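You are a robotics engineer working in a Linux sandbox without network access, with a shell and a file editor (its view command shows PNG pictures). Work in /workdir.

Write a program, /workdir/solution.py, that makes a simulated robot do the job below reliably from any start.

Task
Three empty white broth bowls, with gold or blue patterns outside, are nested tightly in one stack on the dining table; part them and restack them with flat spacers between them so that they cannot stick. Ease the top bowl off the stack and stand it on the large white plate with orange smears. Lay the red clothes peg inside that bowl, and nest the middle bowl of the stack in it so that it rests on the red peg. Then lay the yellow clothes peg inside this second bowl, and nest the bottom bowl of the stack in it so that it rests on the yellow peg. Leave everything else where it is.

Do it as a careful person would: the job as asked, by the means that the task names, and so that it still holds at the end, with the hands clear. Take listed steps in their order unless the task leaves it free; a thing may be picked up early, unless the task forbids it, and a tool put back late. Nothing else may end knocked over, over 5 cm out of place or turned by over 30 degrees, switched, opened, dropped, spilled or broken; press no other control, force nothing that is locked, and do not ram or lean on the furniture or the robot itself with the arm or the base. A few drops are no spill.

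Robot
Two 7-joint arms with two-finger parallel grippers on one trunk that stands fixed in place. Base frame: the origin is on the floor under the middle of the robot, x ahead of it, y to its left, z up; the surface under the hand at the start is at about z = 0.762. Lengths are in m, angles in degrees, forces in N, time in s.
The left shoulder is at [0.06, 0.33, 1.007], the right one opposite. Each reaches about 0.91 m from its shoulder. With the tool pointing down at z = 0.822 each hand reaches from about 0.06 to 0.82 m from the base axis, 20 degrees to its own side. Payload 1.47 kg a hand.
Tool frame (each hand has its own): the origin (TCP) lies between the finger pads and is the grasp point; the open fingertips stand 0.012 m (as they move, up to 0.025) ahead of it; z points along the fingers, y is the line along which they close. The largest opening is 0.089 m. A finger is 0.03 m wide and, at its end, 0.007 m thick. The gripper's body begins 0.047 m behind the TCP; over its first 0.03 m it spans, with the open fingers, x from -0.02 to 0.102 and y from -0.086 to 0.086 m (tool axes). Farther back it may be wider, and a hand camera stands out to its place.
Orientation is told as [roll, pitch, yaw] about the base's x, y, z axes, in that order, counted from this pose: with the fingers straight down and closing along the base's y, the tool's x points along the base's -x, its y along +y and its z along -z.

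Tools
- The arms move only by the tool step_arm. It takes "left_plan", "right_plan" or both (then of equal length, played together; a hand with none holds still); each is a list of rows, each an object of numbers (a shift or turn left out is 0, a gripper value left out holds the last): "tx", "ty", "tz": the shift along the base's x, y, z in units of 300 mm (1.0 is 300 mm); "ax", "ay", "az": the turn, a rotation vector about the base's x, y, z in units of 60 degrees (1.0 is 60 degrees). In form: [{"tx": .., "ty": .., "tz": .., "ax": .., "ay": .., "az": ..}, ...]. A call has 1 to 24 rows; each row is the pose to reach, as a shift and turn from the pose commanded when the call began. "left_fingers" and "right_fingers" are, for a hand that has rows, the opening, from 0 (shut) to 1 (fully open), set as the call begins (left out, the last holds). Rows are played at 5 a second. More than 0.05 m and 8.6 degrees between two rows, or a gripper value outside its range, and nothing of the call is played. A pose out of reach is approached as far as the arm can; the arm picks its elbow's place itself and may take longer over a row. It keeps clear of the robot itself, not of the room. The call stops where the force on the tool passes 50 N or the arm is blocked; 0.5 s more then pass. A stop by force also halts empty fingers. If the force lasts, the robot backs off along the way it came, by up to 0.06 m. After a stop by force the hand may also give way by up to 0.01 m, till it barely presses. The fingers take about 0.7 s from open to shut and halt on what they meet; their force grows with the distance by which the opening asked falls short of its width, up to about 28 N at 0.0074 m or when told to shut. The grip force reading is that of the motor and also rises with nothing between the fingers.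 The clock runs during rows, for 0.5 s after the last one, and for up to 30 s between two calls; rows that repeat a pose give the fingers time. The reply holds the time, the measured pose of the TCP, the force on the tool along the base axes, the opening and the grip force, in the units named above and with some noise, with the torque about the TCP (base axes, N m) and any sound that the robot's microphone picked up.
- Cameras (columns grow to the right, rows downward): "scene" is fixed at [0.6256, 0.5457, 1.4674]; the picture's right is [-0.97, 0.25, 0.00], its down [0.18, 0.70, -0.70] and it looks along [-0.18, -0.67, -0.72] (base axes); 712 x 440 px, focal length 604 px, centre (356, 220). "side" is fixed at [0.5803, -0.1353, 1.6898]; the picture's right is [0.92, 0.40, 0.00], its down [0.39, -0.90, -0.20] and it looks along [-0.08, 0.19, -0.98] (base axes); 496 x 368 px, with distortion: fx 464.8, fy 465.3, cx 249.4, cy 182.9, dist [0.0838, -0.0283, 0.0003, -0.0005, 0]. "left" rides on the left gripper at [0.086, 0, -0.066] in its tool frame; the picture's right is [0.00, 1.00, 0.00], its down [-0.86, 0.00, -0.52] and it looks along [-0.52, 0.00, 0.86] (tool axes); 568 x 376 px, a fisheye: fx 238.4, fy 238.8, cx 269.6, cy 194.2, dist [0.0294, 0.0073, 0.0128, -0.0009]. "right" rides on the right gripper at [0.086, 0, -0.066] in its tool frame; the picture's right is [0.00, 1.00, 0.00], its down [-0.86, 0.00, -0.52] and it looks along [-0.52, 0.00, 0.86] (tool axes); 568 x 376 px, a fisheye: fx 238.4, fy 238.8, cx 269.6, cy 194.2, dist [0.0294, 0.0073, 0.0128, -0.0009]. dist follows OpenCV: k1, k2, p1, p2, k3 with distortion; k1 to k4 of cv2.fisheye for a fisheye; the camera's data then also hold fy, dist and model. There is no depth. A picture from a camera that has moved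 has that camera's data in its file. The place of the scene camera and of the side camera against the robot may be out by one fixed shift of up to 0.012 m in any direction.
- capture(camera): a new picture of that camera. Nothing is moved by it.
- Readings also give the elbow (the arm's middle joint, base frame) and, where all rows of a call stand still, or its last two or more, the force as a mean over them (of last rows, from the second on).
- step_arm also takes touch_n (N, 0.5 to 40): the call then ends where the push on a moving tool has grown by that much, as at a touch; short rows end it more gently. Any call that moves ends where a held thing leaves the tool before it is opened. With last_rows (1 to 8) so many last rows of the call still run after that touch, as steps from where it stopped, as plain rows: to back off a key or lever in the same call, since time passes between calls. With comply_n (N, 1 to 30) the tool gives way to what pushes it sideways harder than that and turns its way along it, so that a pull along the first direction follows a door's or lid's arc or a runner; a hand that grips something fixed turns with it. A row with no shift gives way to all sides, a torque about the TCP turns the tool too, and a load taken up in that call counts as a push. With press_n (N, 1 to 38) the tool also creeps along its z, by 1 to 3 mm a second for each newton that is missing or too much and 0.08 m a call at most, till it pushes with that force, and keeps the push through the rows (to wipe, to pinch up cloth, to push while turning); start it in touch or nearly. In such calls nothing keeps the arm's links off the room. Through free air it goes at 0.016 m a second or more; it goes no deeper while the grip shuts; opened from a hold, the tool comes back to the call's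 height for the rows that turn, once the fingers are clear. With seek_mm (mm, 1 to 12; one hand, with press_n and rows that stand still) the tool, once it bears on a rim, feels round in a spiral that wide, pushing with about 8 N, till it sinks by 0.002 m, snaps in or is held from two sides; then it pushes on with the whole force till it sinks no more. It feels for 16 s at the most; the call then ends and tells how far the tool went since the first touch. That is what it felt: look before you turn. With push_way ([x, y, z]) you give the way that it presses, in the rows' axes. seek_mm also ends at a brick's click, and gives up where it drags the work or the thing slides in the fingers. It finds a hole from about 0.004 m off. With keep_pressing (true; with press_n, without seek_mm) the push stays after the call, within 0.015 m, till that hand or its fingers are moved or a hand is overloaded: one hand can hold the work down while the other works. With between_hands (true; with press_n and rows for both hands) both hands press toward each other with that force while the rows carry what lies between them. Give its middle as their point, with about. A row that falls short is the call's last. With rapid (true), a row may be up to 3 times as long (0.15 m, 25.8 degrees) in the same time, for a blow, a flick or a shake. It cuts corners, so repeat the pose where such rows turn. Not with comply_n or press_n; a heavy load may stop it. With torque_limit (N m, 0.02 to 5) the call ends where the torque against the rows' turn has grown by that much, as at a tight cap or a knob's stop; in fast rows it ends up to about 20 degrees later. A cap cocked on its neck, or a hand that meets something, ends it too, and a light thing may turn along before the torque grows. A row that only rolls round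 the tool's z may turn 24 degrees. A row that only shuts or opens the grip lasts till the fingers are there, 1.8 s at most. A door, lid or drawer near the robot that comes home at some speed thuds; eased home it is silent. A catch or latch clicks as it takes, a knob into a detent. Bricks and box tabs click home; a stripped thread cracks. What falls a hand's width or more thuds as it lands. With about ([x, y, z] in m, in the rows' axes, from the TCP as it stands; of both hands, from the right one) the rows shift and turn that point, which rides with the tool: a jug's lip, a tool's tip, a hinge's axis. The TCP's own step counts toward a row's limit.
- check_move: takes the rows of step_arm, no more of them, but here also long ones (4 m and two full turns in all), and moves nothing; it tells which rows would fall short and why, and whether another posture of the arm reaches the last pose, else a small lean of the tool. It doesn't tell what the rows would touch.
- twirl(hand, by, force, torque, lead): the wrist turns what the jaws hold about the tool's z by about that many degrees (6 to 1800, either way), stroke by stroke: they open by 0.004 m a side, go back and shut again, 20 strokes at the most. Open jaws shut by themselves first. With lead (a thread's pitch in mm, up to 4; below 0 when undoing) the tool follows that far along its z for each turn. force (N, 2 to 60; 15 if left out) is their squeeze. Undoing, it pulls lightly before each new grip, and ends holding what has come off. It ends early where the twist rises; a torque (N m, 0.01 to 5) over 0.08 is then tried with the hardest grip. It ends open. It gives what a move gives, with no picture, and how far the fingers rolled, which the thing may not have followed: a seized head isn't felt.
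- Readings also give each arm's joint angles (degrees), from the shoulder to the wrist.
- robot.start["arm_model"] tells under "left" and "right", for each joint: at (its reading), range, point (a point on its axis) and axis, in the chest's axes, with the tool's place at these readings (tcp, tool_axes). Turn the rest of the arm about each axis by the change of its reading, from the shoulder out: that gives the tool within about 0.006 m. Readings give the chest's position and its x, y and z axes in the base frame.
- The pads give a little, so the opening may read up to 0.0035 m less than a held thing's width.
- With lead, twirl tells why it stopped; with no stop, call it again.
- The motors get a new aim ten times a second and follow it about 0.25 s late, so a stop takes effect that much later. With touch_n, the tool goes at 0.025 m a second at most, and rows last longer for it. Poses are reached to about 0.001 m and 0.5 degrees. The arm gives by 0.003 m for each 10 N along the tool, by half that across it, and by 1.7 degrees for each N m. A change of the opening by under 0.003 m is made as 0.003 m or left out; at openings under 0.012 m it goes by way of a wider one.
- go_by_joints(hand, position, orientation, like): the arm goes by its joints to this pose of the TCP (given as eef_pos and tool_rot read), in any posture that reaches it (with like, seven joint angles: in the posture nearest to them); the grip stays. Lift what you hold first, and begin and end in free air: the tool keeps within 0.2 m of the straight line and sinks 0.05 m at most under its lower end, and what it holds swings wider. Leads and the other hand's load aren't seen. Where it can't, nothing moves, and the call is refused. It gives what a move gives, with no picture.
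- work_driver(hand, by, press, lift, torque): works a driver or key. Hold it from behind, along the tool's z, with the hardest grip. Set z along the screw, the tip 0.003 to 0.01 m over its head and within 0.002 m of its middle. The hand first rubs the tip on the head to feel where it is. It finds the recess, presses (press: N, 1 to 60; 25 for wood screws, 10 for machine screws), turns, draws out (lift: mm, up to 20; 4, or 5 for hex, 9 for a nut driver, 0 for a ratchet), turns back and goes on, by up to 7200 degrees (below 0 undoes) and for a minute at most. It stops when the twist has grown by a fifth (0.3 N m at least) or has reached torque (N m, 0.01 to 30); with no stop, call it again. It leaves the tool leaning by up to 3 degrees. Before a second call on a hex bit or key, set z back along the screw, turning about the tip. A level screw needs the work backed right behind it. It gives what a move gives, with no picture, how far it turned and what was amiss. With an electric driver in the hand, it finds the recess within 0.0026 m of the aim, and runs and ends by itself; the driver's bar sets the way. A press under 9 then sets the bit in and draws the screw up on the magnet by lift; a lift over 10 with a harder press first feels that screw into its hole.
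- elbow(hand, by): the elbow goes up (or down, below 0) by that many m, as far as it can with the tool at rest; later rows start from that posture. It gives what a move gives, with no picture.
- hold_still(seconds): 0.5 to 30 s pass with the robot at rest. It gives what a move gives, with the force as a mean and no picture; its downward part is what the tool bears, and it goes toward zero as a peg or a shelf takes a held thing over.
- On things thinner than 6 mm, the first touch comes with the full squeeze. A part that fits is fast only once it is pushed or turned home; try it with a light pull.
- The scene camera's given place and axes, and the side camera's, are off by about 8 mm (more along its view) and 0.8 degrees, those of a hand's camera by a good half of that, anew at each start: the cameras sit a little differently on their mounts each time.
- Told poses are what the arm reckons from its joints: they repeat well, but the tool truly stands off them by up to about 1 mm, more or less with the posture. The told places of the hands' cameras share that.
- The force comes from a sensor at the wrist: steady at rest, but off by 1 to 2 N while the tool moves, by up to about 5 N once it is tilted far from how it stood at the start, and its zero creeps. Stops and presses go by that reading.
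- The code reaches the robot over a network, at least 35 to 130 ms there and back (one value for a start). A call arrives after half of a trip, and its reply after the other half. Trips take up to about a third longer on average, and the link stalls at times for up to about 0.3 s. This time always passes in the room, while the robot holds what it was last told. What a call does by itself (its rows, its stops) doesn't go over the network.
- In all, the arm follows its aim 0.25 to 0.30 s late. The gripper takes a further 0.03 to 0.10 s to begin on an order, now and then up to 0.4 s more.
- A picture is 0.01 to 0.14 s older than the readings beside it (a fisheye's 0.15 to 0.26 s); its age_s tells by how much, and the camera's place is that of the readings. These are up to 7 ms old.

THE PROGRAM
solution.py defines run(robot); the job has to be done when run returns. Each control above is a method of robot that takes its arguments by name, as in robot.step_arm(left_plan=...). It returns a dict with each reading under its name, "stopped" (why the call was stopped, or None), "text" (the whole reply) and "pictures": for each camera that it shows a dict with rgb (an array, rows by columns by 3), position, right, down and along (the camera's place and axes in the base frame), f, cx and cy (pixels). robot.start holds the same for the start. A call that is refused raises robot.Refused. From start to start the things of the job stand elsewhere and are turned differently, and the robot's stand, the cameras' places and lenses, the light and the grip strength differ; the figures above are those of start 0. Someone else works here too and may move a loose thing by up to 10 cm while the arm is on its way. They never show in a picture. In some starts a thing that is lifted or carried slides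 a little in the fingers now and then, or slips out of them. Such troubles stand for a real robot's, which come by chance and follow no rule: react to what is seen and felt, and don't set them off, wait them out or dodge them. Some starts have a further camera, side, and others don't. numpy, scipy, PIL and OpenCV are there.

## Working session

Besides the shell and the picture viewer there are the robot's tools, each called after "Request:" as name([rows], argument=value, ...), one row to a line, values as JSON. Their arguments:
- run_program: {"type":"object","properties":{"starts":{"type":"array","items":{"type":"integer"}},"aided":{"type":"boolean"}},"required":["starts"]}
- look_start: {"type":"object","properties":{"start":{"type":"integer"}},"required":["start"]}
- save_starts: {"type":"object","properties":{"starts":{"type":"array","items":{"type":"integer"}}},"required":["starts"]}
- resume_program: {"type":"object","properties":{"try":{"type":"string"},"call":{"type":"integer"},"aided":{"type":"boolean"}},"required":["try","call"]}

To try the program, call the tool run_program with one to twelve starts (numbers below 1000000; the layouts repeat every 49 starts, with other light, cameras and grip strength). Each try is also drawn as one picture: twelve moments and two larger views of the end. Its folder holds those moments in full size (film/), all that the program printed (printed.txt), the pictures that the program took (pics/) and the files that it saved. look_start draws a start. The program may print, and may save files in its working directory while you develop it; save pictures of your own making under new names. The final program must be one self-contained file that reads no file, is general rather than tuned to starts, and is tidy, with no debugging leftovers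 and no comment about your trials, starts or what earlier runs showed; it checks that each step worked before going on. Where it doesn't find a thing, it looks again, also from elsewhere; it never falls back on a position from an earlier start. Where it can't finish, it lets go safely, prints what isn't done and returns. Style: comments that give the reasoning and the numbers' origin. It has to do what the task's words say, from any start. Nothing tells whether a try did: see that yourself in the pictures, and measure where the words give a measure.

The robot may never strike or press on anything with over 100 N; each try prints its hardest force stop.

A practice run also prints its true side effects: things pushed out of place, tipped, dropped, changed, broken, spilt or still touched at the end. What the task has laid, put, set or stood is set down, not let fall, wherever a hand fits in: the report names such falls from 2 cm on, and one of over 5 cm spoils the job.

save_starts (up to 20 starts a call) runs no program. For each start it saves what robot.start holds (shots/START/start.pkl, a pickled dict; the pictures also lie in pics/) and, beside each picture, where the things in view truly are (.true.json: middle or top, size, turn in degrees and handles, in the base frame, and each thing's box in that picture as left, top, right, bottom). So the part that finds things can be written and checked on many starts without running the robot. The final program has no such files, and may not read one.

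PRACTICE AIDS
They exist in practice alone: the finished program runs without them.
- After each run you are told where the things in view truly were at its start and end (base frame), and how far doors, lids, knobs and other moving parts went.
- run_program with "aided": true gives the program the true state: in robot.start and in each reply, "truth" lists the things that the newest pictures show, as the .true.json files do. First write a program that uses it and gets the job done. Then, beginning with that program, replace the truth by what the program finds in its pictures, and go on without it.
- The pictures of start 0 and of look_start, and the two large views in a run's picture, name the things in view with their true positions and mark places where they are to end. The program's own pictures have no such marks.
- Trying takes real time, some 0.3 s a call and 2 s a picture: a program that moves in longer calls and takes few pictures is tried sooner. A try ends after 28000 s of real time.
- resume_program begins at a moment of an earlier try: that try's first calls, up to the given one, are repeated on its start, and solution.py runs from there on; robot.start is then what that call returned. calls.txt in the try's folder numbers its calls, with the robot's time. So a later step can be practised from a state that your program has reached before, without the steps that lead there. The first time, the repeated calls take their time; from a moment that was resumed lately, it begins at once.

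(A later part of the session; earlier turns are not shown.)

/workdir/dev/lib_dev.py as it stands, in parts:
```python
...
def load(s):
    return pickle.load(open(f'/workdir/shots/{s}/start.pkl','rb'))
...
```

Request:
run_program(starts=[1,2,3,4,5,22,25,27,38,39,46,32], aided=true)

```text
start 1: the program ran to its end; ended at 23 s after 18 calls; force stops 0; side effects: none; picture: runs/012_start1/film.png
truly, at the start (base frame, m): broth bowl middle [0.59, -0.12, 0.821], turned -90.0 degrees; plate middle [0.61, 0.105, 0.771], turned -90.0 degrees; clothes peg middle [0.88, 0.259, 0.766], turned 2.0 degrees; broth bowl middle [0.59, -0.12, 0.81], turned -90.0 degrees; clothes peg middle [0.48, 0.01, 0.766], turned -90.0 degrees; broth bowl middle [0.59, -0.12, 0.798], turned -90.0 degrees; remote power button middle [0.586, -0.28, 0.781], slid to -0.0 (shut 0.0, open 0.002); remote channel button middle [0.605, -0.316, 0.781], slid to -0.0 (shut 0.0, open 0.002); remote number one button middle [0.62, -0.348, 0.781], slid to -0.0 (shut 0.0, open 0.002); remote control middle [0.615, -0.335, 0.77], turned 28.0 degrees; remote number two button middle [0.63, -0.367, 0.781], slid to -0.0 (shut 0.0, open 0.002); remote number three button middle [0.639, -0.386, 0.781], slid to -0.0 (shut 0.0, open 0.002); mug middle [0.753, 0.207, 0.815], turned -80.0 degrees
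truly, at the end (base frame, m): broth bowl middle [0.59, -0.12, 0.821], turned -90.0 degrees; plate middle [0.61, 0.105, 0.771], turned -90.0 degrees; clothes peg middle [0.88, 0.259, 0.766], turned 2.0 degrees; broth bowl middle [0.59, -0.12, 0.81], turned -90.0 degrees; clothes peg middle [0.48, 0.01, 0.766], turned -90.0 degrees; broth bowl middle [0.59, -0.12, 0.798], turned -90.0 degrees; mug middle [0.753, 0.207, 0.815], turned -80.0 degrees; tea bowl middle [1.02, 0.27, 0.789], turned -90.0 degrees; remote channel button middle [0.605, -0.316, 0.781], slid to -0.0 (shut 0.0, open 0.002); remote number one button middle [0.62, -0.348, 0.781], slid to -0.0 (shut 0.0, open 0.002); remote power button middle [0.586, -0.28, 0.781], slid to -0.0 (shut 0.0, open 0.002); remote number two button middle [0.63, -0.367, 0.781], slid to -0.0 (shut 0.0, open 0.002); remote number three button middle [0.639, -0.386, 0.781], slid to -0.0 (shut 0.0, open 0.002); remote control middle [0.615, -0.335, 0.77], turned 28.0 degrees; baursak middle [0.982, 0.037, 0.781], turned -154.0 degrees; saucer middle [0.735, -0.035, 0.771], turned -90.0 degrees
truly, parts that move: remote power button slides from 0 (shut) to 2 (open) mm: -0 at the start, -0 to -0 on the way, -0 at the end; remote channel button slides from 0 (shut) to 2 (open) mm: -0 at the start, -0 to -0 on the way, -0 at the end; remote number one button slides from 0 (shut) to 2 (open) mm: -0 at the start, -0 to -0 on the way, -0 at the end; remote number two button slides from 0 (shut) to 2 (open) mm: -0 at the start, -0 to -0 on the way, -0 at the end; remote number three button slides from 0 (shut) to 2 (open) mm: -0 at the start, -0 to -0 on the way, -0 at the end

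start 2: the program ran to its end; ended at 22 s after 18 calls; force stops 0; side effects: none; picture: runs/012_start2/film.png
truly, at the start (base frame, m): broth bowl middle [0.59, -0.12, 0.821], turned -90.0 degrees; plate middle [0.61, 0.105, 0.771], turned -90.0 degrees; clothes peg middle [0.781, 0.081, 0.766], turned 100.0 degrees; broth bowl middle [0.59, -0.12, 0.81], turned -90.0 degrees; clothes peg middle [0.48, 0.01, 0.766], turned -90.0 degrees; broth bowl middle [0.59, -0.12, 0.798], turned -90.0 degrees; remote power button middle [0.586, -0.28, 0.781], slid to -0.0 (shut 0.0, open 0.002); remote channel button middle [0.605, -0.316, 0.781], slid to -0.0 (shut 0.0, open 0.002); remote control middle [0.615, -0.335, 0.77], turned 28.0 degrees; remote number one button middle [0.62, -0.348, 0.781], slid to -0.0 (shut 0.0, open 0.002); remote number two button middle [0.63, -0.367, 0.781], slid to -0.0 (shut 0.0, open 0.002); remote number three button middle [0.639, -0.386, 0.781], slid to -0.0 (shut 0.0, open 0.002); mug middle [0.753, 0.207, 0.815], turned -80.0 degrees; saucer middle [0.735, -0.035, 0.771], turned -90.0 degrees
truly, at the end (base frame, m): broth bowl middle [0.59, -0.12, 0.821], turned -90.0 degrees; plate middle [0.61, 0.105, 0.771], turned -90.0 degrees; clothes peg middle [0.781, 0.081, 0.766], turned 100.0 degrees; broth bowl middle [0.59, -0.12, 0.81], turned -90.0 degrees; clothes peg middle [0.48, 0.01, 0.766], turned -90.0 degrees; broth bowl middle [0.59, -0.12, 0.798], turned -90.0 degrees; mug middle [0.753, 0.207, 0.815], turned -80.0 degrees; saucer middle [0.735, -0.035, 0.771], turned -90.0 degrees; teaspoon middle [0.78, -0.119, 0.765], turned -20.0 degrees; remote channel button middle [0.605, -0.316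, 0.781], slid to -0.0 (shut 0.0, open 0.002); remote number one button middle [0.62, -0.348, 0.781], slid to -0.0 (shut 0.0, open 0.002); remote power button middle [0.586, -0.28, 0.781], slid to -0.0 (shut 0.0, open 0.002); remote number two button middle [0.63, -0.367, 0.781], slid to -0.0 (shut 0.0, open 0.002); remote number three button middle [0.639, -0.386, 0.781], slid to -0.0 (shut 0.0, open 0.002); baursak middle [0.948, -0.006, 0.782], turned -103.0 degrees; remote control middle [0.615, -0.335, 0.77], turned 28.0 degrees
truly, parts that move: remote power button slides from 0 (shut) to 2 (open) mm: -0 at the start, -0 to -0 on the way, -0 at the end; remote channel button slides from 0 (shut) to 2 (open) mm: -0 at the start, -0 to -0 on the way, -0 at the end; remote number one button slides from 0 (shut) to 2 (open) mm: -0 at the start, -0 to -0 on the way, -0 at the end; remote number two button slides from 0 (shut) to 2 (open) mm: -0 at the start, -0 to -0 on the way, -0 at the end; remote number three button slides from 0 (shut) to 2 (open) mm: -0 at the start, -0 to -0 on the way, -0 at the end

start 3: the program ran to its end; ended at 22 s after 18 calls; force stops 0; side effects: none; picture: runs/012_start3/film.png
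truly, at the start (base frame, m): broth bowl middle [0.54, -0.12, 0.821], turned -90.0 degrees; plate middle [0.56, 0.105, 0.771], turned -90.0 degrees; clothes peg middle [0.721, 0.091, 0.766], turned -129.0 degrees; broth bowl middle [0.54, -0.12, 0.81], turned -90.0 degrees; clothes peg middle [0.434, 0.053, 0.766], turned -9.0 degrees; broth bowl middle [0.54, -0.12, 0.798], turned -90.0 degrees; remote power button middle [0.536, -0.28, 0.781], slid to -0.0 (shut 0.0, open 0.002); remote channel button middle [0.555, -0.316, 0.781], slid to -0.0 (shut 0.0, open 0.002); remote number one button middle [0.57, -0.348, 0.781], slid to -0.0 (shut 0.0, open 0.002); remote control middle [0.565, -0.335, 0.77], turned 28.0 degrees; remote number two button middle [0.58, -0.367, 0.781], slid to -0.0 (shut 0.0, open 0.002); remote number three button middle [0.589, -0.386, 0.781], slid to -0.0 (shut 0.0, open 0.002); mug middle [0.703, 0.207, 0.815], turned -80.0 degrees
truly, at the end (base frame, m): broth bowl middle [0.54, -0.12, 0.821], turned -90.0 degrees; plate middle [0.56, 0.105, 0.771], turned -90.0 degrees; clothes peg middle [0.721, 0.091, 0.766], turned -129.0 degrees; broth bowl middle [0.54, -0.12, 0.81], turned -90.0 degrees; clothes peg middle [0.434, 0.053, 0.766], turned -9.0 degrees; broth bowl middle [0.54, -0.12, 0.798], turned -90.0 degrees; mug middle [0.703, 0.207, 0.815], turned -80.0 degrees; saucer middle [0.685, -0.035, 0.771], turned -90.0 degrees; remote number one button middle [0.57, -0.348, 0.781], slid to -0.0 (shut 0.0, open 0.002); remote channel button middle [0.555, -0.316, 0.781], slid to -0.0 (shut 0.0, open 0.002); remote number two button middle [0.58, -0.367, 0.781], slid to -0.0 (shut 0.0, open 0.002); remote number three button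 middle [0.589, -0.386, 0.781], slid to -0.0 (shut 0.0, open 0.002); remote power button middle [0.536, -0.28, 0.781], slid to -0.0 (shut 0.0, open 0.002); remote control middle [0.565, -0.335, 0.77], turned 28.0 degrees; teaspoon middle [0.73, -0.119, 0.765], turned -20.0 degrees; baursak middle [0.898, -0.006, 0.782], turned -103.0 degrees
truly, parts that move: remote power button slides from 0 (shut) to 2 (open) mm: -0 at the start, -0 to -0 on the way, -0 at the end; remote channel button slides from 0 (shut) to 2 (open) mm: -0 at the start, -0 to -0 on the way, -0 at the end; remote number one button slides from 0 (shut) to 2 (open) mm: -0 at the start, -0 to -0 on the way, -0 at the end; remote number two button slides from 0 (shut) to 2 (open) mm: -0 at the start, -0 to -0 on the way, -0 at the end; remote number three button slides from 0 (shut) to 2 (open) mm: -0 at the start, -0 to -0 on the way, -0 at the end

start 4: the program ran to its end; ended at 22 s after 18 calls; force stops 0; side effects: none; picture: runs/012_start4/film.png
truly, at the start (base frame, m): broth bowl middle [0.59, -0.12, 0.821], turned -90.0 degrees; plate middle [0.61, 0.105, 0.771], turned -90.0 degrees; clothes peg middle [0.921, 0.188, 0.766], turned -32.0 degrees; broth bowl middle [0.59, -0.12, 0.81], turned -90.0 degrees; clothes peg middle [0.48, 0.01, 0.766], turned -90.0 degrees; broth bowl middle [0.59, -0.12, 0.798], turned -90.0 degrees; remote power button middle [0.586, -0.28, 0.781], slid to -0.0 (shut 0.0, open 0.002); remote channel button middle [0.605, -0.316, 0.781], slid to -0.0 (shut 0.0, open 0.002); remote control middle [0.615, -0.335, 0.77], turned 28.0 degrees; remote number one button middle [0.62, -0.348, 0.781], slid to -0.0 (shut 0.0, open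 0.002); remote number two button middle [0.63, -0.367, 0.781], slid to -0.0 (shut 0.0, open 0.002); remote number three button middle [0.639, -0.386, 0.781], slid to -0.0 (shut 0.0, open 0.002); mug middle [0.753, 0.207, 0.815], turned -80.0 degrees; saucer middle [0.735, -0.035, 0.771], turned -90.0 degrees; teaspoon middle [0.78, -0.119, 0.765], turned -20.0 degrees
truly, at the end (base frame, m): broth bowl middle [0.59, -0.12, 0.821], turned -90.0 degrees; plate middle [0.61, 0.105, 0.771], turned -90.0 degrees; clothes peg middle [0.921, 0.188, 0.766], turned -32.0 degrees; broth bowl middle [0.59, -0.12, 0.81], turned -90.0 degrees; clothes peg middle [0.48, 0.01, 0.766], turned -90.0 degrees; broth bowl middle [0.59, -0.12, 0.798], turned -90.0 degrees; mug middle [0.753, 0.207, 0.815], turned -80.0 degrees; remote channel button middle [0.605, -0.316, 0.781], slid to -0.0 (shut 0.0, open 0.002); remote number one button middle [0.62, -0.348, 0.781], slid to -0.0 (shut 0.0, open 0.002); tea bowl middle [1.02, 0.27, 0.789], turned -90.0 degrees; remote power button middle [0.586, -0.28, 0.781], slid to -0.0 (shut 0.0, open 0.002); saucer middle [0.735, -0.035, 0.771], turned -90.0 degrees; remote number two button middle [0.63, -0.367, 0.781], slid to -0.0 (shut 0.0, open 0.002); baursak middle [0.982, 0.037, 0.781], turned -154.0 degrees; baursak middle [0.948, -0.006, 0.782], turned -103.0 degrees; remote number three button middle [0.639, -0.386, 0.781], slid to -0.0 (shut 0.0, open 0.002)
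truly, parts that move: remote power button slides from 0 (shut) to 2 (open) mm: -0 at the start, -0 to -0 on the way, -0 at the end; remote channel button slides from 0 (shut) to 2 (open) mm: -0 at the start, -0 to -0 on the way, -0 at the end; remote number one button slides from 0 (shut) to 2 (open) mm: -0 at the start, -0 to -0 on the way, -0 at the end; remote number two button slides from 0 (shut) to 2 (open) mm: -0 at the start, -0 to -0 on the way, -0 at the end; remote number three button slides from 0 (shut) to 2 (open) mm: -0 at the start, -0 to -0 on the way, -0 at the end

start 5: the program ran to its end; ended at 23 s after 18 calls; force stops 0; side effects: none; picture: runs/012_start5/film.png
truly, at the start (base frame, m): broth bowl middle [0.59, -0.12, 0.821], turned -90.0 degrees; plate middle [0.61, 0.105, 0.771], turned -90.0 degrees; clothes peg middle [0.857, 0.218, 0.766], turned -13.0 degrees; broth bowl middle [0.59, -0.12, 0.81], turned -90.0 degrees; clothes peg middle [0.472, 0.043, 0.766], turned 16.0 degrees; broth bowl middle [0.59, -0.12, 0.798], turned -90.0 degrees; remote power button middle [0.586, -0.28, 0.781], slid to -0.0 (shut 0.0, open 0.002); remote channel button middle [0.605, -0.316, 0.781], slid to -0.0 (shut 0.0, open 0.002); remote control middle [0.615, -0.335, 0.77], turned 28.0 degrees; remote number one button middle [0.62, -0.348, 0.781], slid to -0.0 (shut 0.0, open 0.002); saucer middle [0.735, -0.035, 0.771], turned -90.0 degrees; mug middle [0.753, 0.207, 0.815], turned -80.0 degrees; teaspoon middle [0.78, -0.119, 0.765], turned -20.0 degrees
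truly, at the end (base frame, m): broth bowl middle [0.59, -0.12, 0.821], turned -90.0 degrees; plate middle [0.61, 0.105, 0.771], turned -90.0 degrees; clothes peg middle [0.857, 0.218, 0.766], turned -13.0 degrees; broth bowl middle [0.59, -0.12, 0.81], turned -90.0 degrees; clothes peg middle [0.472, 0.043, 0.766], turned 16.0 degrees; broth bowl middle [0.59, -0.12, 0.798], turned -90.0 degrees; mug middle [0.753, 0.207, 0.815], turned -80.0 degrees; remote channel button middle [0.605, -0.316, 0.781], slid to -0.0 (shut 0.0, open 0.002); remote number one button middle [0.62, -0.348, 0.781], slid to -0.0 (shut 0.0, open 0.002); remote power button middle [0.586, -0.28, 0.781], slid to -0.0 (shut 0.0, open 0.002); remote number two button middle [0.63, -0.367, 0.781], slid to -0.0 (shut 0.0, open 0.002); remote number three button middle [0.64, -0.385, 0.781], slid to -0.0 (shut 0.0, open 0.002); remote control middle [0.615, -0.335, 0.77], turned 28.0 degrees; saucer middle [0.735, -0.035, 0.771], turned -90.0 degrees; tea bowl middle [1.02, 0.27, 0.789], turned -90.0 degrees; baursak middle [0.982, 0.038, 0.781], turned -154.0 degrees
truly, parts that move: remote power button slides from 0 (shut) to 2 (open) mm: -0 at the start, -0 to -0 on the way, -0 at the end; remote channel button slides from 0 (shut) to 2 (open) mm: -0 at the start, -0 to -0 on the way, -0 at the end; remote number one button slides from 0 (shut) to 2 (open) mm: -0 at the start, -0 to -0 on the way, -0 at the end; remote number two button slides from 0 (shut) to 2 (open) mm: -0 at the start, -0 to -0 on the way, -0 at the end; remote number three button slides from 0 (shut) to 2 (open) mm: -0 at the start, -0 to -0 on the way, -0 at the end

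start 22: the program ran to its end; ended at 22 s after 18 calls; force stops 0; side effects: none; picture: runs/012_start22/film.png
truly, at the start (base frame, m): broth bowl middle [0.545, -0.148, 0.821], turned -135.0 degrees; plate middle [0.718, -0.003, 0.771], turned -135.0 degrees; clothes peg middle [0.838, 0.076, 0.766], turned -99.0 degrees; broth bowl middle [0.545, -0.148, 0.81], turned -135.0 degrees; clothes peg middle [0.559, 0.021, 0.766], turned -135.0 degrees; broth bowl middle [0.545, -0.148, 0.798], turned -135.0 degrees; remote power button middle [0.428, -0.259, 0.781], slid to -0.0 (shut 0.0, open 0.002); remote channel button middle [0.417, -0.297, 0.781], slid to -0.0 (shut 0.0, open 0.002); remote number one button middle [0.404, -0.331, 0.781], slid to -0.0 (shut 0.0, open 0.002); remote number two button middle [0.398, -0.351, 0.781], slid to -0.0 (shut 0.0, open 0.002); remote control middle [0.41, -0.318, 0.77], turned -17.0 degrees; remote number three button middle [0.392, -0.371, 0.781], slid to -0.0 (shut 0.0, open 0.002); teaspoon middle [0.68, -0.282, 0.765], turned -65.0 degrees
truly, at the end (base frame, m): broth bowl middle [0.545, -0.148, 0.821], turned -135.0 degrees; plate middle [0.718, -0.003, 0.771], turned -135.0 degrees; clothes peg middle [0.838, 0.076, 0.766], turned -99.0 degrees; broth bowl middle [0.545, -0.148, 0.81], turned -135.0 degrees; clothes peg middle [0.559, 0.021, 0.766], turned -135.0 degrees; broth bowl middle [0.545, -0.148, 0.798], turned -135.0 degrees; mug middle [0.891, -0.033, 0.815], turned -125.0 degrees; remote number one button middle [0.404, -0.331, 0.781], slid to -0.0 (shut 0.0, open 0.002); remote number two button middle [0.398, -0.351, 0.781], slid to -0.0 (shut 0.0, open 0.002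); remote number three button middle [0.392, -0.371, 0.781], slid to -0.0 (shut 0.0, open 0.002); remote channel button middle [0.417, -0.297, 0.781], slid to -0.0 (shut 0.0, open 0.002); remote control middle [0.41, -0.318, 0.77], turned -17.0 degrees; saucer middle [0.707, -0.191, 0.771], turned -135.0 degrees; teaspoon middle [0.68, -0.282, 0.765], turned -65.0 degrees
truly, parts that move: remote power button slides from 0 (shut) to 2 (open) mm: -0 at the start, -0 to -0 on the way, -0 at the end; remote channel button slides from 0 (shut) to 2 (open) mm: -0 at the start, -0 to -0 on the way, -0 at the end; remote number one button slides from 0 (shut) to 2 (open) mm: -0 at the start, -0 to -0 on the way, -0 at the end; remote number two button slides from 0 (shut) to 2 (open) mm: -0 at the start, -0 to -0 on the way, -0 at the end; remote number three button slides from 0 (shut) to 2 (open) mm: -0 at the start, -0 to -0 on the way, -0 at the end

start 25: the program ran to its end; ended at 21 s after 18 calls; force stops 0; side effects: none; picture: runs/012_start25/film.png
truly, at the start (base frame, m): broth bowl middle [0.59, -0.12, 0.821], turned -90.0 degrees; plate middle [0.61, 0.105, 0.771], turned -90.0 degrees; clothes peg middle [0.862, 0.172, 0.766], turned 86.0 degrees; broth bowl middle [0.59, -0.12, 0.81], turned -90.0 degrees; clothes peg middle [0.471, -0.045, 0.766], turned 177.0 degrees; broth bowl middle [0.59, -0.12, 0.798], turned -90.0 degrees; remote power button middle [0.586, -0.28, 0.781], slid to -0.0 (shut 0.0, open 0.002); remote channel button middle [0.605, -0.316, 0.781], slid to -0.0 (shut 0.0, open 0.002); remote number one button middle [0.62, -0.348, 0.781], slid to -0.0 (shut 0.0, open 0.002); remote control middle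 [0.615, -0.335, 0.77], turned 28.0 degrees; remote number two button middle [0.63, -0.367, 0.781], slid to -0.0 (shut 0.0, open 0.002); remote number three button middle [0.64, -0.385, 0.781], slid to -0.0 (shut 0.0, open 0.002); mug middle [0.753, 0.207, 0.815], turned -80.0 degrees; saucer middle [0.735, -0.035, 0.771], turned -90.0 degrees; teaspoon middle [0.78, -0.119, 0.765], turned -20.0 degrees
truly, at the end (base frame, m): broth bowl middle [0.59, -0.12, 0.821], turned -90.0 degrees; plate middle [0.61, 0.105, 0.771], turned -90.0 degrees; clothes peg middle [0.862, 0.172, 0.766], turned 86.0 degrees; broth bowl middle [0.59, -0.12, 0.81], turned -90.0 degrees; clothes peg middle [0.471, -0.045, 0.766], turned 177.0 degrees; broth bowl middle [0.59, -0.12, 0.798], turned -90.0 degrees; mug middle [0.753, 0.207, 0.815], turned -80.0 degrees; saucer middle [0.735, -0.035, 0.771], turned -90.0 degrees; remote channel button middle [0.605, -0.316, 0.781], slid to -0.0 (shut 0.0, open 0.002); remote number one button middle [0.62, -0.348, 0.781], slid to -0.0 (shut 0.0, open 0.002); remote power button middle [0.586, -0.28, 0.781], slid to -0.0 (shut 0.0, open 0.002); remote number two button middle [0.63, -0.367, 0.781], slid to -0.0 (shut 0.0, open 0.002); remote number three button middle [0.64, -0.385, 0.781], slid to -0.0 (shut 0.0, open 0.002); remote control middle [0.615, -0.335, 0.77], turned 28.0 degrees; baursak middle [0.948, -0.006, 0.782], turned -103.0 degrees; baursak middle [0.982, 0.038, 0.781], turned -154.0 degrees
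truly, parts that move: remote power button slides from 0 (shut) to 2 (open) mm: -0 at the start, -0 to -0 on the way, -0 at the end; remote channel button slides from 0 (shut) to 2 (open) mm: -0 at the start, -0 to -0 on the way, -0 at the end; remote number one button slides from 0 (shut) to 2 (open) mm: -0 at the start, -0 to -0 on the way, -0 at the end; remote number two button slides from 0 (shut) to 2 (open) mm: -0 at the start, -0 to -0 on the way, -0 at the end; remote number three button slides from 0 (shut) to 2 (open) mm: -0 at the start, -0 to -0 on the way, -0 at the end

start 27: the program ran to its end; ended at 21 s after 18 calls; force stops 0; side effects: none; picture: runs/012_start27/film.png
truly, at the start (base frame, m): broth bowl middle [0.59, -0.12, 0.821], turned -90.0 degrees; plate middle [0.61, 0.105, 0.771], turned -90.0 degrees; clothes peg middle [0.918, 0.19, 0.766], turned 170.0 degrees; broth bowl middle [0.59, -0.12, 0.81], turned -90.0 degrees; clothes peg middle [0.47, -0.015, 0.766], turned 155.0 degrees; broth bowl middle [0.59, -0.12, 0.798], turned -90.0 degrees; remote channel button middle [0.605, -0.316, 0.781], slid to -0.0 (shut 0.0, open 0.002); remote control middle [0.615, -0.335, 0.77], turned 28.0 degrees
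truly, at the end (base frame, m): broth bowl middle [0.59, -0.12, 0.821], turned -90.0 degrees; plate middle [0.61, 0.105, 0.771], turned -90.0 degrees; clothes peg middle [0.918, 0.19, 0.766], turned 170.0 degrees; broth bowl middle [0.59, -0.12, 0.81], turned -90.0 degrees; clothes peg middle [0.47, -0.015, 0.766], turned 155.0 degrees; broth bowl middle [0.59, -0.12, 0.798], turned -90.0 degrees; mug middle [0.753, 0.207, 0.815], turned -80.0 degrees; tea bowl middle [1.02, 0.27, 0.789], turned -90.0 degrees; remote channel button middle [0.605, -0.316, 0.781], slid to -0.0 (shut 0.0, open 0.002); remote number one button middle [0.62, -0.348, 0.781], slid to -0.0 (shut 0.0, open 0.002); baursak middle [0.982, 0.037, 0.781], turned -154.0 degrees; remote power button middle [0.586, -0.28, 0.781], slid to -0.0 (shut 0.0, open 0.002); remote number two button middle [0.63, -0.367, 0.781], slid to -0.0 (shut 0.0, open 0.002); remote number three button middle [0.639, -0.386, 0.781], slid to -0.0 (shut 0.0, open 0.002); remote control middle [0.615, -0.335, 0.77], turned 28.0 degrees; baursak middle [0.948, -0.006, 0.782], turned -103.0 degrees
truly, parts that move: remote channel button slides from 0 (shut) to 2 (open) mm: -0 at the start, -0 to -0 on the way, -0 at the end; remote number one button slides from 0 (shut) to 2 (open) mm: -0 at the start, -0 to -0 on the way, -0 at the end; remote power button slides from 0 (shut) to 2 (open) mm: -0 at the start, -0 to -0 on the way, -0 at the end; remote number two button slides from 0 (shut) to 2 (open) mm: -0 at the start, -0 to -0 on the way, -0 at the end; remote number three button slides from 0 (shut) to 2 (open) mm: -0 at the start, -0 to -0 on the way, -0 at the end

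start 38: the program ran to its end; ended at 23 s after 18 calls; force stops 0; side effects: none; picture: runs/012_start38/film.png
truly, at the start (base frame, m): broth bowl middle [0.59, -0.07, 0.821], turned -90.0 degrees; plate middle [0.61, 0.155, 0.771], turned -90.0 degrees; clothes peg middle [0.886, 0.247, 0.766], turned -51.0 degrees; broth bowl middle [0.59, -0.07, 0.81], turned -90.0 degrees; clothes peg middle [0.48, 0.06, 0.766], turned -90.0 degrees; broth bowl middle [0.59, -0.07, 0.798], turned -90.0 degrees; remote power button middle [0.586, -0.23, 0.781], slid to -0.0 (shut 0.0, open 0.002); remote channel button middle [0.605, -0.266, 0.781], slid to -0.0 (shut 0.0, open 0.002); remote control middle [0.615, -0.285, 0.77], turned 28.0 degrees; remote number three button middle [0.64, -0.335, 0.781], slid to -0.0 (shut 0.0, open 0.002); saucer middle [0.735, 0.015, 0.771], turned -90.0 degrees; mug middle [0.753, 0.257, 0.815], turned -80.0 degrees
truly, at the end (base frame, m): broth bowl middle [0.59, -0.07, 0.821], turned -90.0 degrees; plate middle [0.61, 0.155, 0.771], turned -90.0 degrees; clothes peg middle [0.886, 0.247, 0.766], turned -51.0 degrees; broth bowl middle [0.59, -0.07, 0.81], turned -90.0 degrees; clothes peg middle [0.48, 0.06, 0.766], turned -90.0 degrees; broth bowl middle [0.59, -0.07, 0.798], turned -90.0 degrees; mug middle [0.753, 0.257, 0.815], turned -80.0 degrees; tea bowl middle [1.02, 0.32, 0.789], turned -90.0 degrees; remote number one button middle [0.62, -0.298, 0.781], slid to -0.0 (shut 0.0, open 0.002); remote number two button middle [0.63, -0.317, 0.781], slid to -0.0 (shut 0.0, open 0.002); saucer middle [0.735, 0.015, 0.771], turned -90.0 degrees; remote number three button middle [0.64, -0.335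, 0.781], slid to -0.0 (shut 0.0, open 0.002); remote channel button middle [0.605, -0.266, 0.781], slid to -0.0 (shut 0.0, open 0.002); baursak middle [0.982, 0.088, 0.781], turned -154.0 degrees; baursak middle [0.948, 0.044, 0.782], turned -103.0 degrees; remote power button middle [0.586, -0.23, 0.781], slid to -0.0 (shut 0.0, open 0.002)
truly, parts that move: remote power button slides from 0 (shut) to 2 (open) mm: -0 at the start, -0 to -0 on the way, -0 at the end; remote channel button slides from 0 (shut) to 2 (open) mm: -0 at the start, -0 to -0 on the way, -0 at the end; remote number three button slides from 0 (shut) to 2 (open) mm: -0 at the start, -0 to -0 on the way, -0 at the end; remote number one button slides from 0 (shut) to 2 (open) mm: -0 at the start, -0 to -0 on the way, -0 at the end; remote number two button slides from 0 (shut) to 2 (open) mm: -0 at the start, -0 to -0 on the way, -0 at the end

start 39: the program ran to its end; ended at 24 s after 18 calls; force stops 0; side effects: none; picture: runs/012_start39/film.png
truly, at the start (base frame, m): broth bowl middle [0.59, -0.07, 0.821], turned -90.0 degrees; plate middle [0.61, 0.155, 0.771], turned -90.0 degrees; clothes peg middle [0.858, 0.249, 0.766], turned 37.0 degrees; broth bowl middle [0.59, -0.07, 0.81], turned -90.0 degrees; clothes peg middle [0.48, 0.06, 0.766], turned -90.0 degrees; broth bowl middle [0.59, -0.07, 0.798], turned -90.0 degrees; remote power button middle [0.586, -0.23, 0.781], slid to -0.0 (shut 0.0, open 0.002); remote channel button middle [0.605, -0.266, 0.781], slid to -0.0 (shut 0.0, open 0.002); remote number one button middle [0.62, -0.298, 0.781], slid to -0.0 (shut 0.0, open 0.002); remote control middle [0.615, -0.285, 0.77], turned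 28.0 degrees; remote number two button middle [0.63, -0.317, 0.781], slid to -0.0 (shut 0.0, open 0.002); remote number three button middle [0.639, -0.336, 0.781], slid to -0.0 (shut 0.0, open 0.002); teaspoon middle [0.78, -0.069, 0.765], turned -20.0 degrees; saucer middle [0.735, 0.015, 0.771], turned -90.0 degrees; mug middle [0.753, 0.257, 0.815], turned -80.0 degrees
truly, at the end (base frame, m): broth bowl middle [0.59, -0.07, 0.821], turned -90.0 degrees; plate middle [0.61, 0.155, 0.771], turned -90.0 degrees; clothes peg middle [0.858, 0.249, 0.766], turned 37.0 degrees; broth bowl middle [0.59, -0.07, 0.81], turned -90.0 degrees; clothes peg middle [0.48, 0.06, 0.766], turned -90.0 degrees; broth bowl middle [0.59, -0.07, 0.798], turned -90.0 degrees; mug middle [0.753, 0.257, 0.815], turned -80.0 degrees; remote number one button middle [0.62, -0.298, 0.781], slid to -0.0 (shut 0.0, open 0.002); saucer middle [0.735, 0.015, 0.771], turned -90.0 degrees; remote number two button middle [0.63, -0.317, 0.781], slid to -0.0 (shut 0.0, open 0.002); remote number three button middle [0.639, -0.336, 0.781], slid to -0.0 (shut 0.0, open 0.002); remote channel button middle [0.605, -0.266, 0.781], slid to -0.0 (shut 0.0, open 0.002); remote power button middle [0.586, -0.23, 0.781], slid to -0.0 (shut 0.0, open 0.002); remote control middle [0.615, -0.285, 0.77], turned 28.0 degrees; tea bowl middle [1.02, 0.32, 0.789], turned -90.0 degrees; baursak middle [0.982, 0.087, 0.781], turned -154.0 degrees
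truly, parts that move: remote power button slides from 0 (shut) to 2 (open) mm: -0 at the start, -0 to -0 on the way, -0 at the end; remote channel button slides from 0 (shut) to 2 (open) mm: -0 at the start, -0 to -0 on the way, -0 at the end; remote number one button slides from 0 (shut) to 2 (open) mm: -0 at the start, -0 to -0 on the way, -0 at the end; remote number two button slides from 0 (shut) to 2 (open) mm: -0 at the start, -0 to -0 on the way, -0 at the end; remote number three button slides from 0 (shut) to 2 (open) mm: -0 at the start, -0 to -0 on the way, -0 at the end

start 46: the program ran to its end; ended at 22 s after 18 calls; force stops 0; side effects: none; picture: runs/012_start46/film.png
truly, at the start (base frame, m): broth bowl middle [0.59, -0.12, 0.821], turned -90.0 degrees; plate middle [0.61, 0.105, 0.771], turned -90.0 degrees; clothes peg middle [0.854, 0.19, 0.766], turned -9.0 degrees; broth bowl middle [0.59, -0.12, 0.81], turned -90.0 degrees; clothes peg middle [0.483, 0.043, 0.766], turned -172.0 degrees; broth bowl middle [0.59, -0.12, 0.798], turned -90.0 degrees; remote power button middle [0.586, -0.28, 0.781], slid to -0.0 (shut 0.0, open 0.002); remote channel button middle [0.605, -0.316, 0.781], slid to -0.0 (shut 0.0, open 0.002); remote number one button middle [0.62, -0.348, 0.781], slid to -0.0 (shut 0.0, open 0.002); remote control middle [0.615, -0.335, 0.77], turned 28.0 degrees; mug middle [0.753, 0.207, 0.815], turned -80.0 degrees; remote number two button middle [0.63, -0.367, 0.781], slid to -0.0 (shut 0.0, open 0.002); remote number three button middle [0.639, -0.386, 0.781], slid to -0.0 (shut 0.0, open 0.002); saucer middle [0.735, -0.035, 0.771], turned -90.0 degrees
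truly, at the end (base frame, m): broth bowl middle [0.59, -0.12, 0.821], turned -90.0 degrees; plate middle [0.61, 0.105, 0.771], turned -90.0 degrees; clothes peg middle [0.854, 0.19, 0.766], turned -9.0 degrees; broth bowl middle [0.59, -0.12, 0.81], turned -90.0 degrees; clothes peg middle [0.483, 0.043, 0.766], turned -172.0 degrees; broth bowl middle [0.59, -0.12, 0.798], turned -90.0 degrees; mug middle [0.753, 0.207, 0.815], turned -80.0 degrees; remote channel button middle [0.605, -0.316, 0.781], slid to -0.0 (shut 0.0, open 0.002); saucer middle [0.735, -0.035, 0.771], turned -90.0 degrees; remote number one button middle [0.62, -0.348, 0.781], slid to -0.0 (shut 0.0, open 0.002); remote power button middle [0.586, -0.28, 0.781], slid to -0.0 (shut 0.0, open 0.002); remote number two button middle [0.63, -0.367, 0.781], slid to -0.0 (shut 0.0, open 0.002); remote number three button middle [0.639, -0.386, 0.781], slid to -0.0 (shut 0.0, open 0.002); remote control middle [0.615, -0.335, 0.77], turned 28.0 degrees; tea bowl middle [1.02, 0.27, 0.789], turned -90.0 degrees; baursak middle [0.982, 0.037, 0.781], turned -154.0 degrees
truly, parts that move: remote power button slides from 0 (shut) to 2 (open) mm: -0 at the start, -0 to -0 on the way, -0 at the end; remote channel button slides from 0 (shut) to 2 (open) mm: -0 at the start, -0 to -0 on the way, -0 at the end; remote number one button slides from 0 (shut) to 2 (open) mm: -0 at the start, -0 to -0 on the way, -0 at the end; remote number two button slides from 0 (shut) to 2 (open) mm: -0 at the start, -0 to -0 on the way, -0 at the end; remote number three button slides from 0 (shut) to 2 (open) mm: -0 at the start, -0 to -0 on the way, -0 at the end

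start 32: the program ran to its end; ended at 23 s after 18 calls; force stops 0; side effects: none; picture: runs/012_start32/film.png
truly, at the start (base frame, m): broth bowl middle [0.59, -0.12, 0.821], turned -90.0 degrees; plate middle [0.61, 0.105, 0.771], turned -90.0 degrees; clothes peg middle [0.873, 0.22, 0.766], turned -133.0 degrees; broth bowl middle [0.59, -0.12, 0.81], turned -90.0 degrees; clothes peg middle [0.48, 0.01, 0.766], turned -90.0 degrees; broth bowl middle [0.59, -0.12, 0.798], turned -90.0 degrees; remote power button middle [0.586, -0.28, 0.781], slid to -0.0 (shut 0.0, open 0.002); remote channel button middle [0.605, -0.316, 0.781], slid to -0.0 (shut 0.0, open 0.002); remote number one button middle [0.62, -0.348, 0.781], slid to -0.0 (shut 0.0, open 0.002); remote control middle [0.615, -0.335, 0.77], turned 28.0 degrees; remote number two button middle [0.63, -0.367, 0.781], slid to -0.0 (shut 0.0, open 0.002); remote number three button middle [0.639, -0.386, 0.781], slid to -0.0 (shut 0.0, open 0.002); mug middle [0.753, 0.207, 0.815], turned -80.0 degrees
truly, at the end (base frame, m): broth bowl middle [0.59, -0.12, 0.821], turned -90.0 degrees; plate middle [0.61, 0.105, 0.771], turned -90.0 degrees; clothes peg middle [0.873, 0.22, 0.766], turned -133.0 degrees; broth bowl middle [0.59, -0.12, 0.81], turned -90.0 degrees; clothes peg middle [0.48, 0.01, 0.766], turned -90.0 degrees; broth bowl middle [0.59, -0.12, 0.798], turned -90.0 degrees; mug middle [0.753, 0.207, 0.815], turned -80.0 degrees; remote channel button middle [0.605, -0.316, 0.781], slid to -0.0 (shut 0.0, open 0.002); remote number one button middle [0.62, -0.348, 0.781], slid to -0.0 (shut 0.0, open 0.002); remote power button middle [0.586, -0.28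, 0.781], slid to -0.0 (shut 0.0, open 0.002); remote number two button middle [0.63, -0.367, 0.781], slid to -0.0 (shut 0.0, open 0.002); tea bowl middle [1.02, 0.27, 0.789], turned -90.0 degrees; remote number three button middle [0.639, -0.386, 0.781], slid to -0.0 (shut 0.0, open 0.002); remote control middle [0.615, -0.335, 0.77], turned 28.0 degrees; saucer middle [0.735, -0.035, 0.771], turned -90.0 degrees; baursak middle [0.982, 0.037, 0.781], turned -154.0 degrees
truly, parts that move: remote power button slides from 0 (shut) to 2 (open) mm: -0 at the start, -0 to -0 on the way, -0 at the end; remote channel button slides from 0 (shut) to 2 (open) mm: -0 at the start, -0 to -0 on the way, -0 at the end; remote number one button slides from 0 (shut) to 2 (open) mm: -0 at the start, -0 to -0 on the way, -0 at the end; remote number two button slides from 0 (shut) to 2 (open) mm: -0 at the start, -0 to -0 on the way, -0 at the end; remote number three button slides from 0 (shut) to 2 (open) mm: -0 at the start, -0 to -0 on the way, -0 at the end
```

```bash
cd /workdir && cat > dev/mont.py <<'E'
import sys,pickle,numpy as np,cv2
def mont(ims,cols,path='/tmp/m.png',scale=1):
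    h=max(i.shape[0] for i in ims); w=max(i.shape[1] for i in ims); rows=-(-len(ims)//cols)
    M=np.zeros((rows*h,cols*w,3),np.uint8)
    for k,i in enumerate(ims):
        if i.ndim==2: i=np.dstack([i]*3)
        M[k//cols*h:k//cols*h+i.shape[0],k%cols*w:k%cols*w+i.shape[1]]=np.clip(i,0,255)
    if scale!=1: M=cv2.resize(M,None,fx=scale,fy=scale,interpolation=cv2.INTER_AREA if scale<1 else cv2.INTER_CUBIC)
    cv2.imwrite(path,M[...,::-1])
E
python - <<'E'
import sys; sys.path.insert(0,'dev')
from mont import *
D=pickle.load(open('runs/012_start4/views.pkl','rb'))
mont([v['pic']['rgb'] for v in D['views']],3)
E
```

```text
(no output)
```

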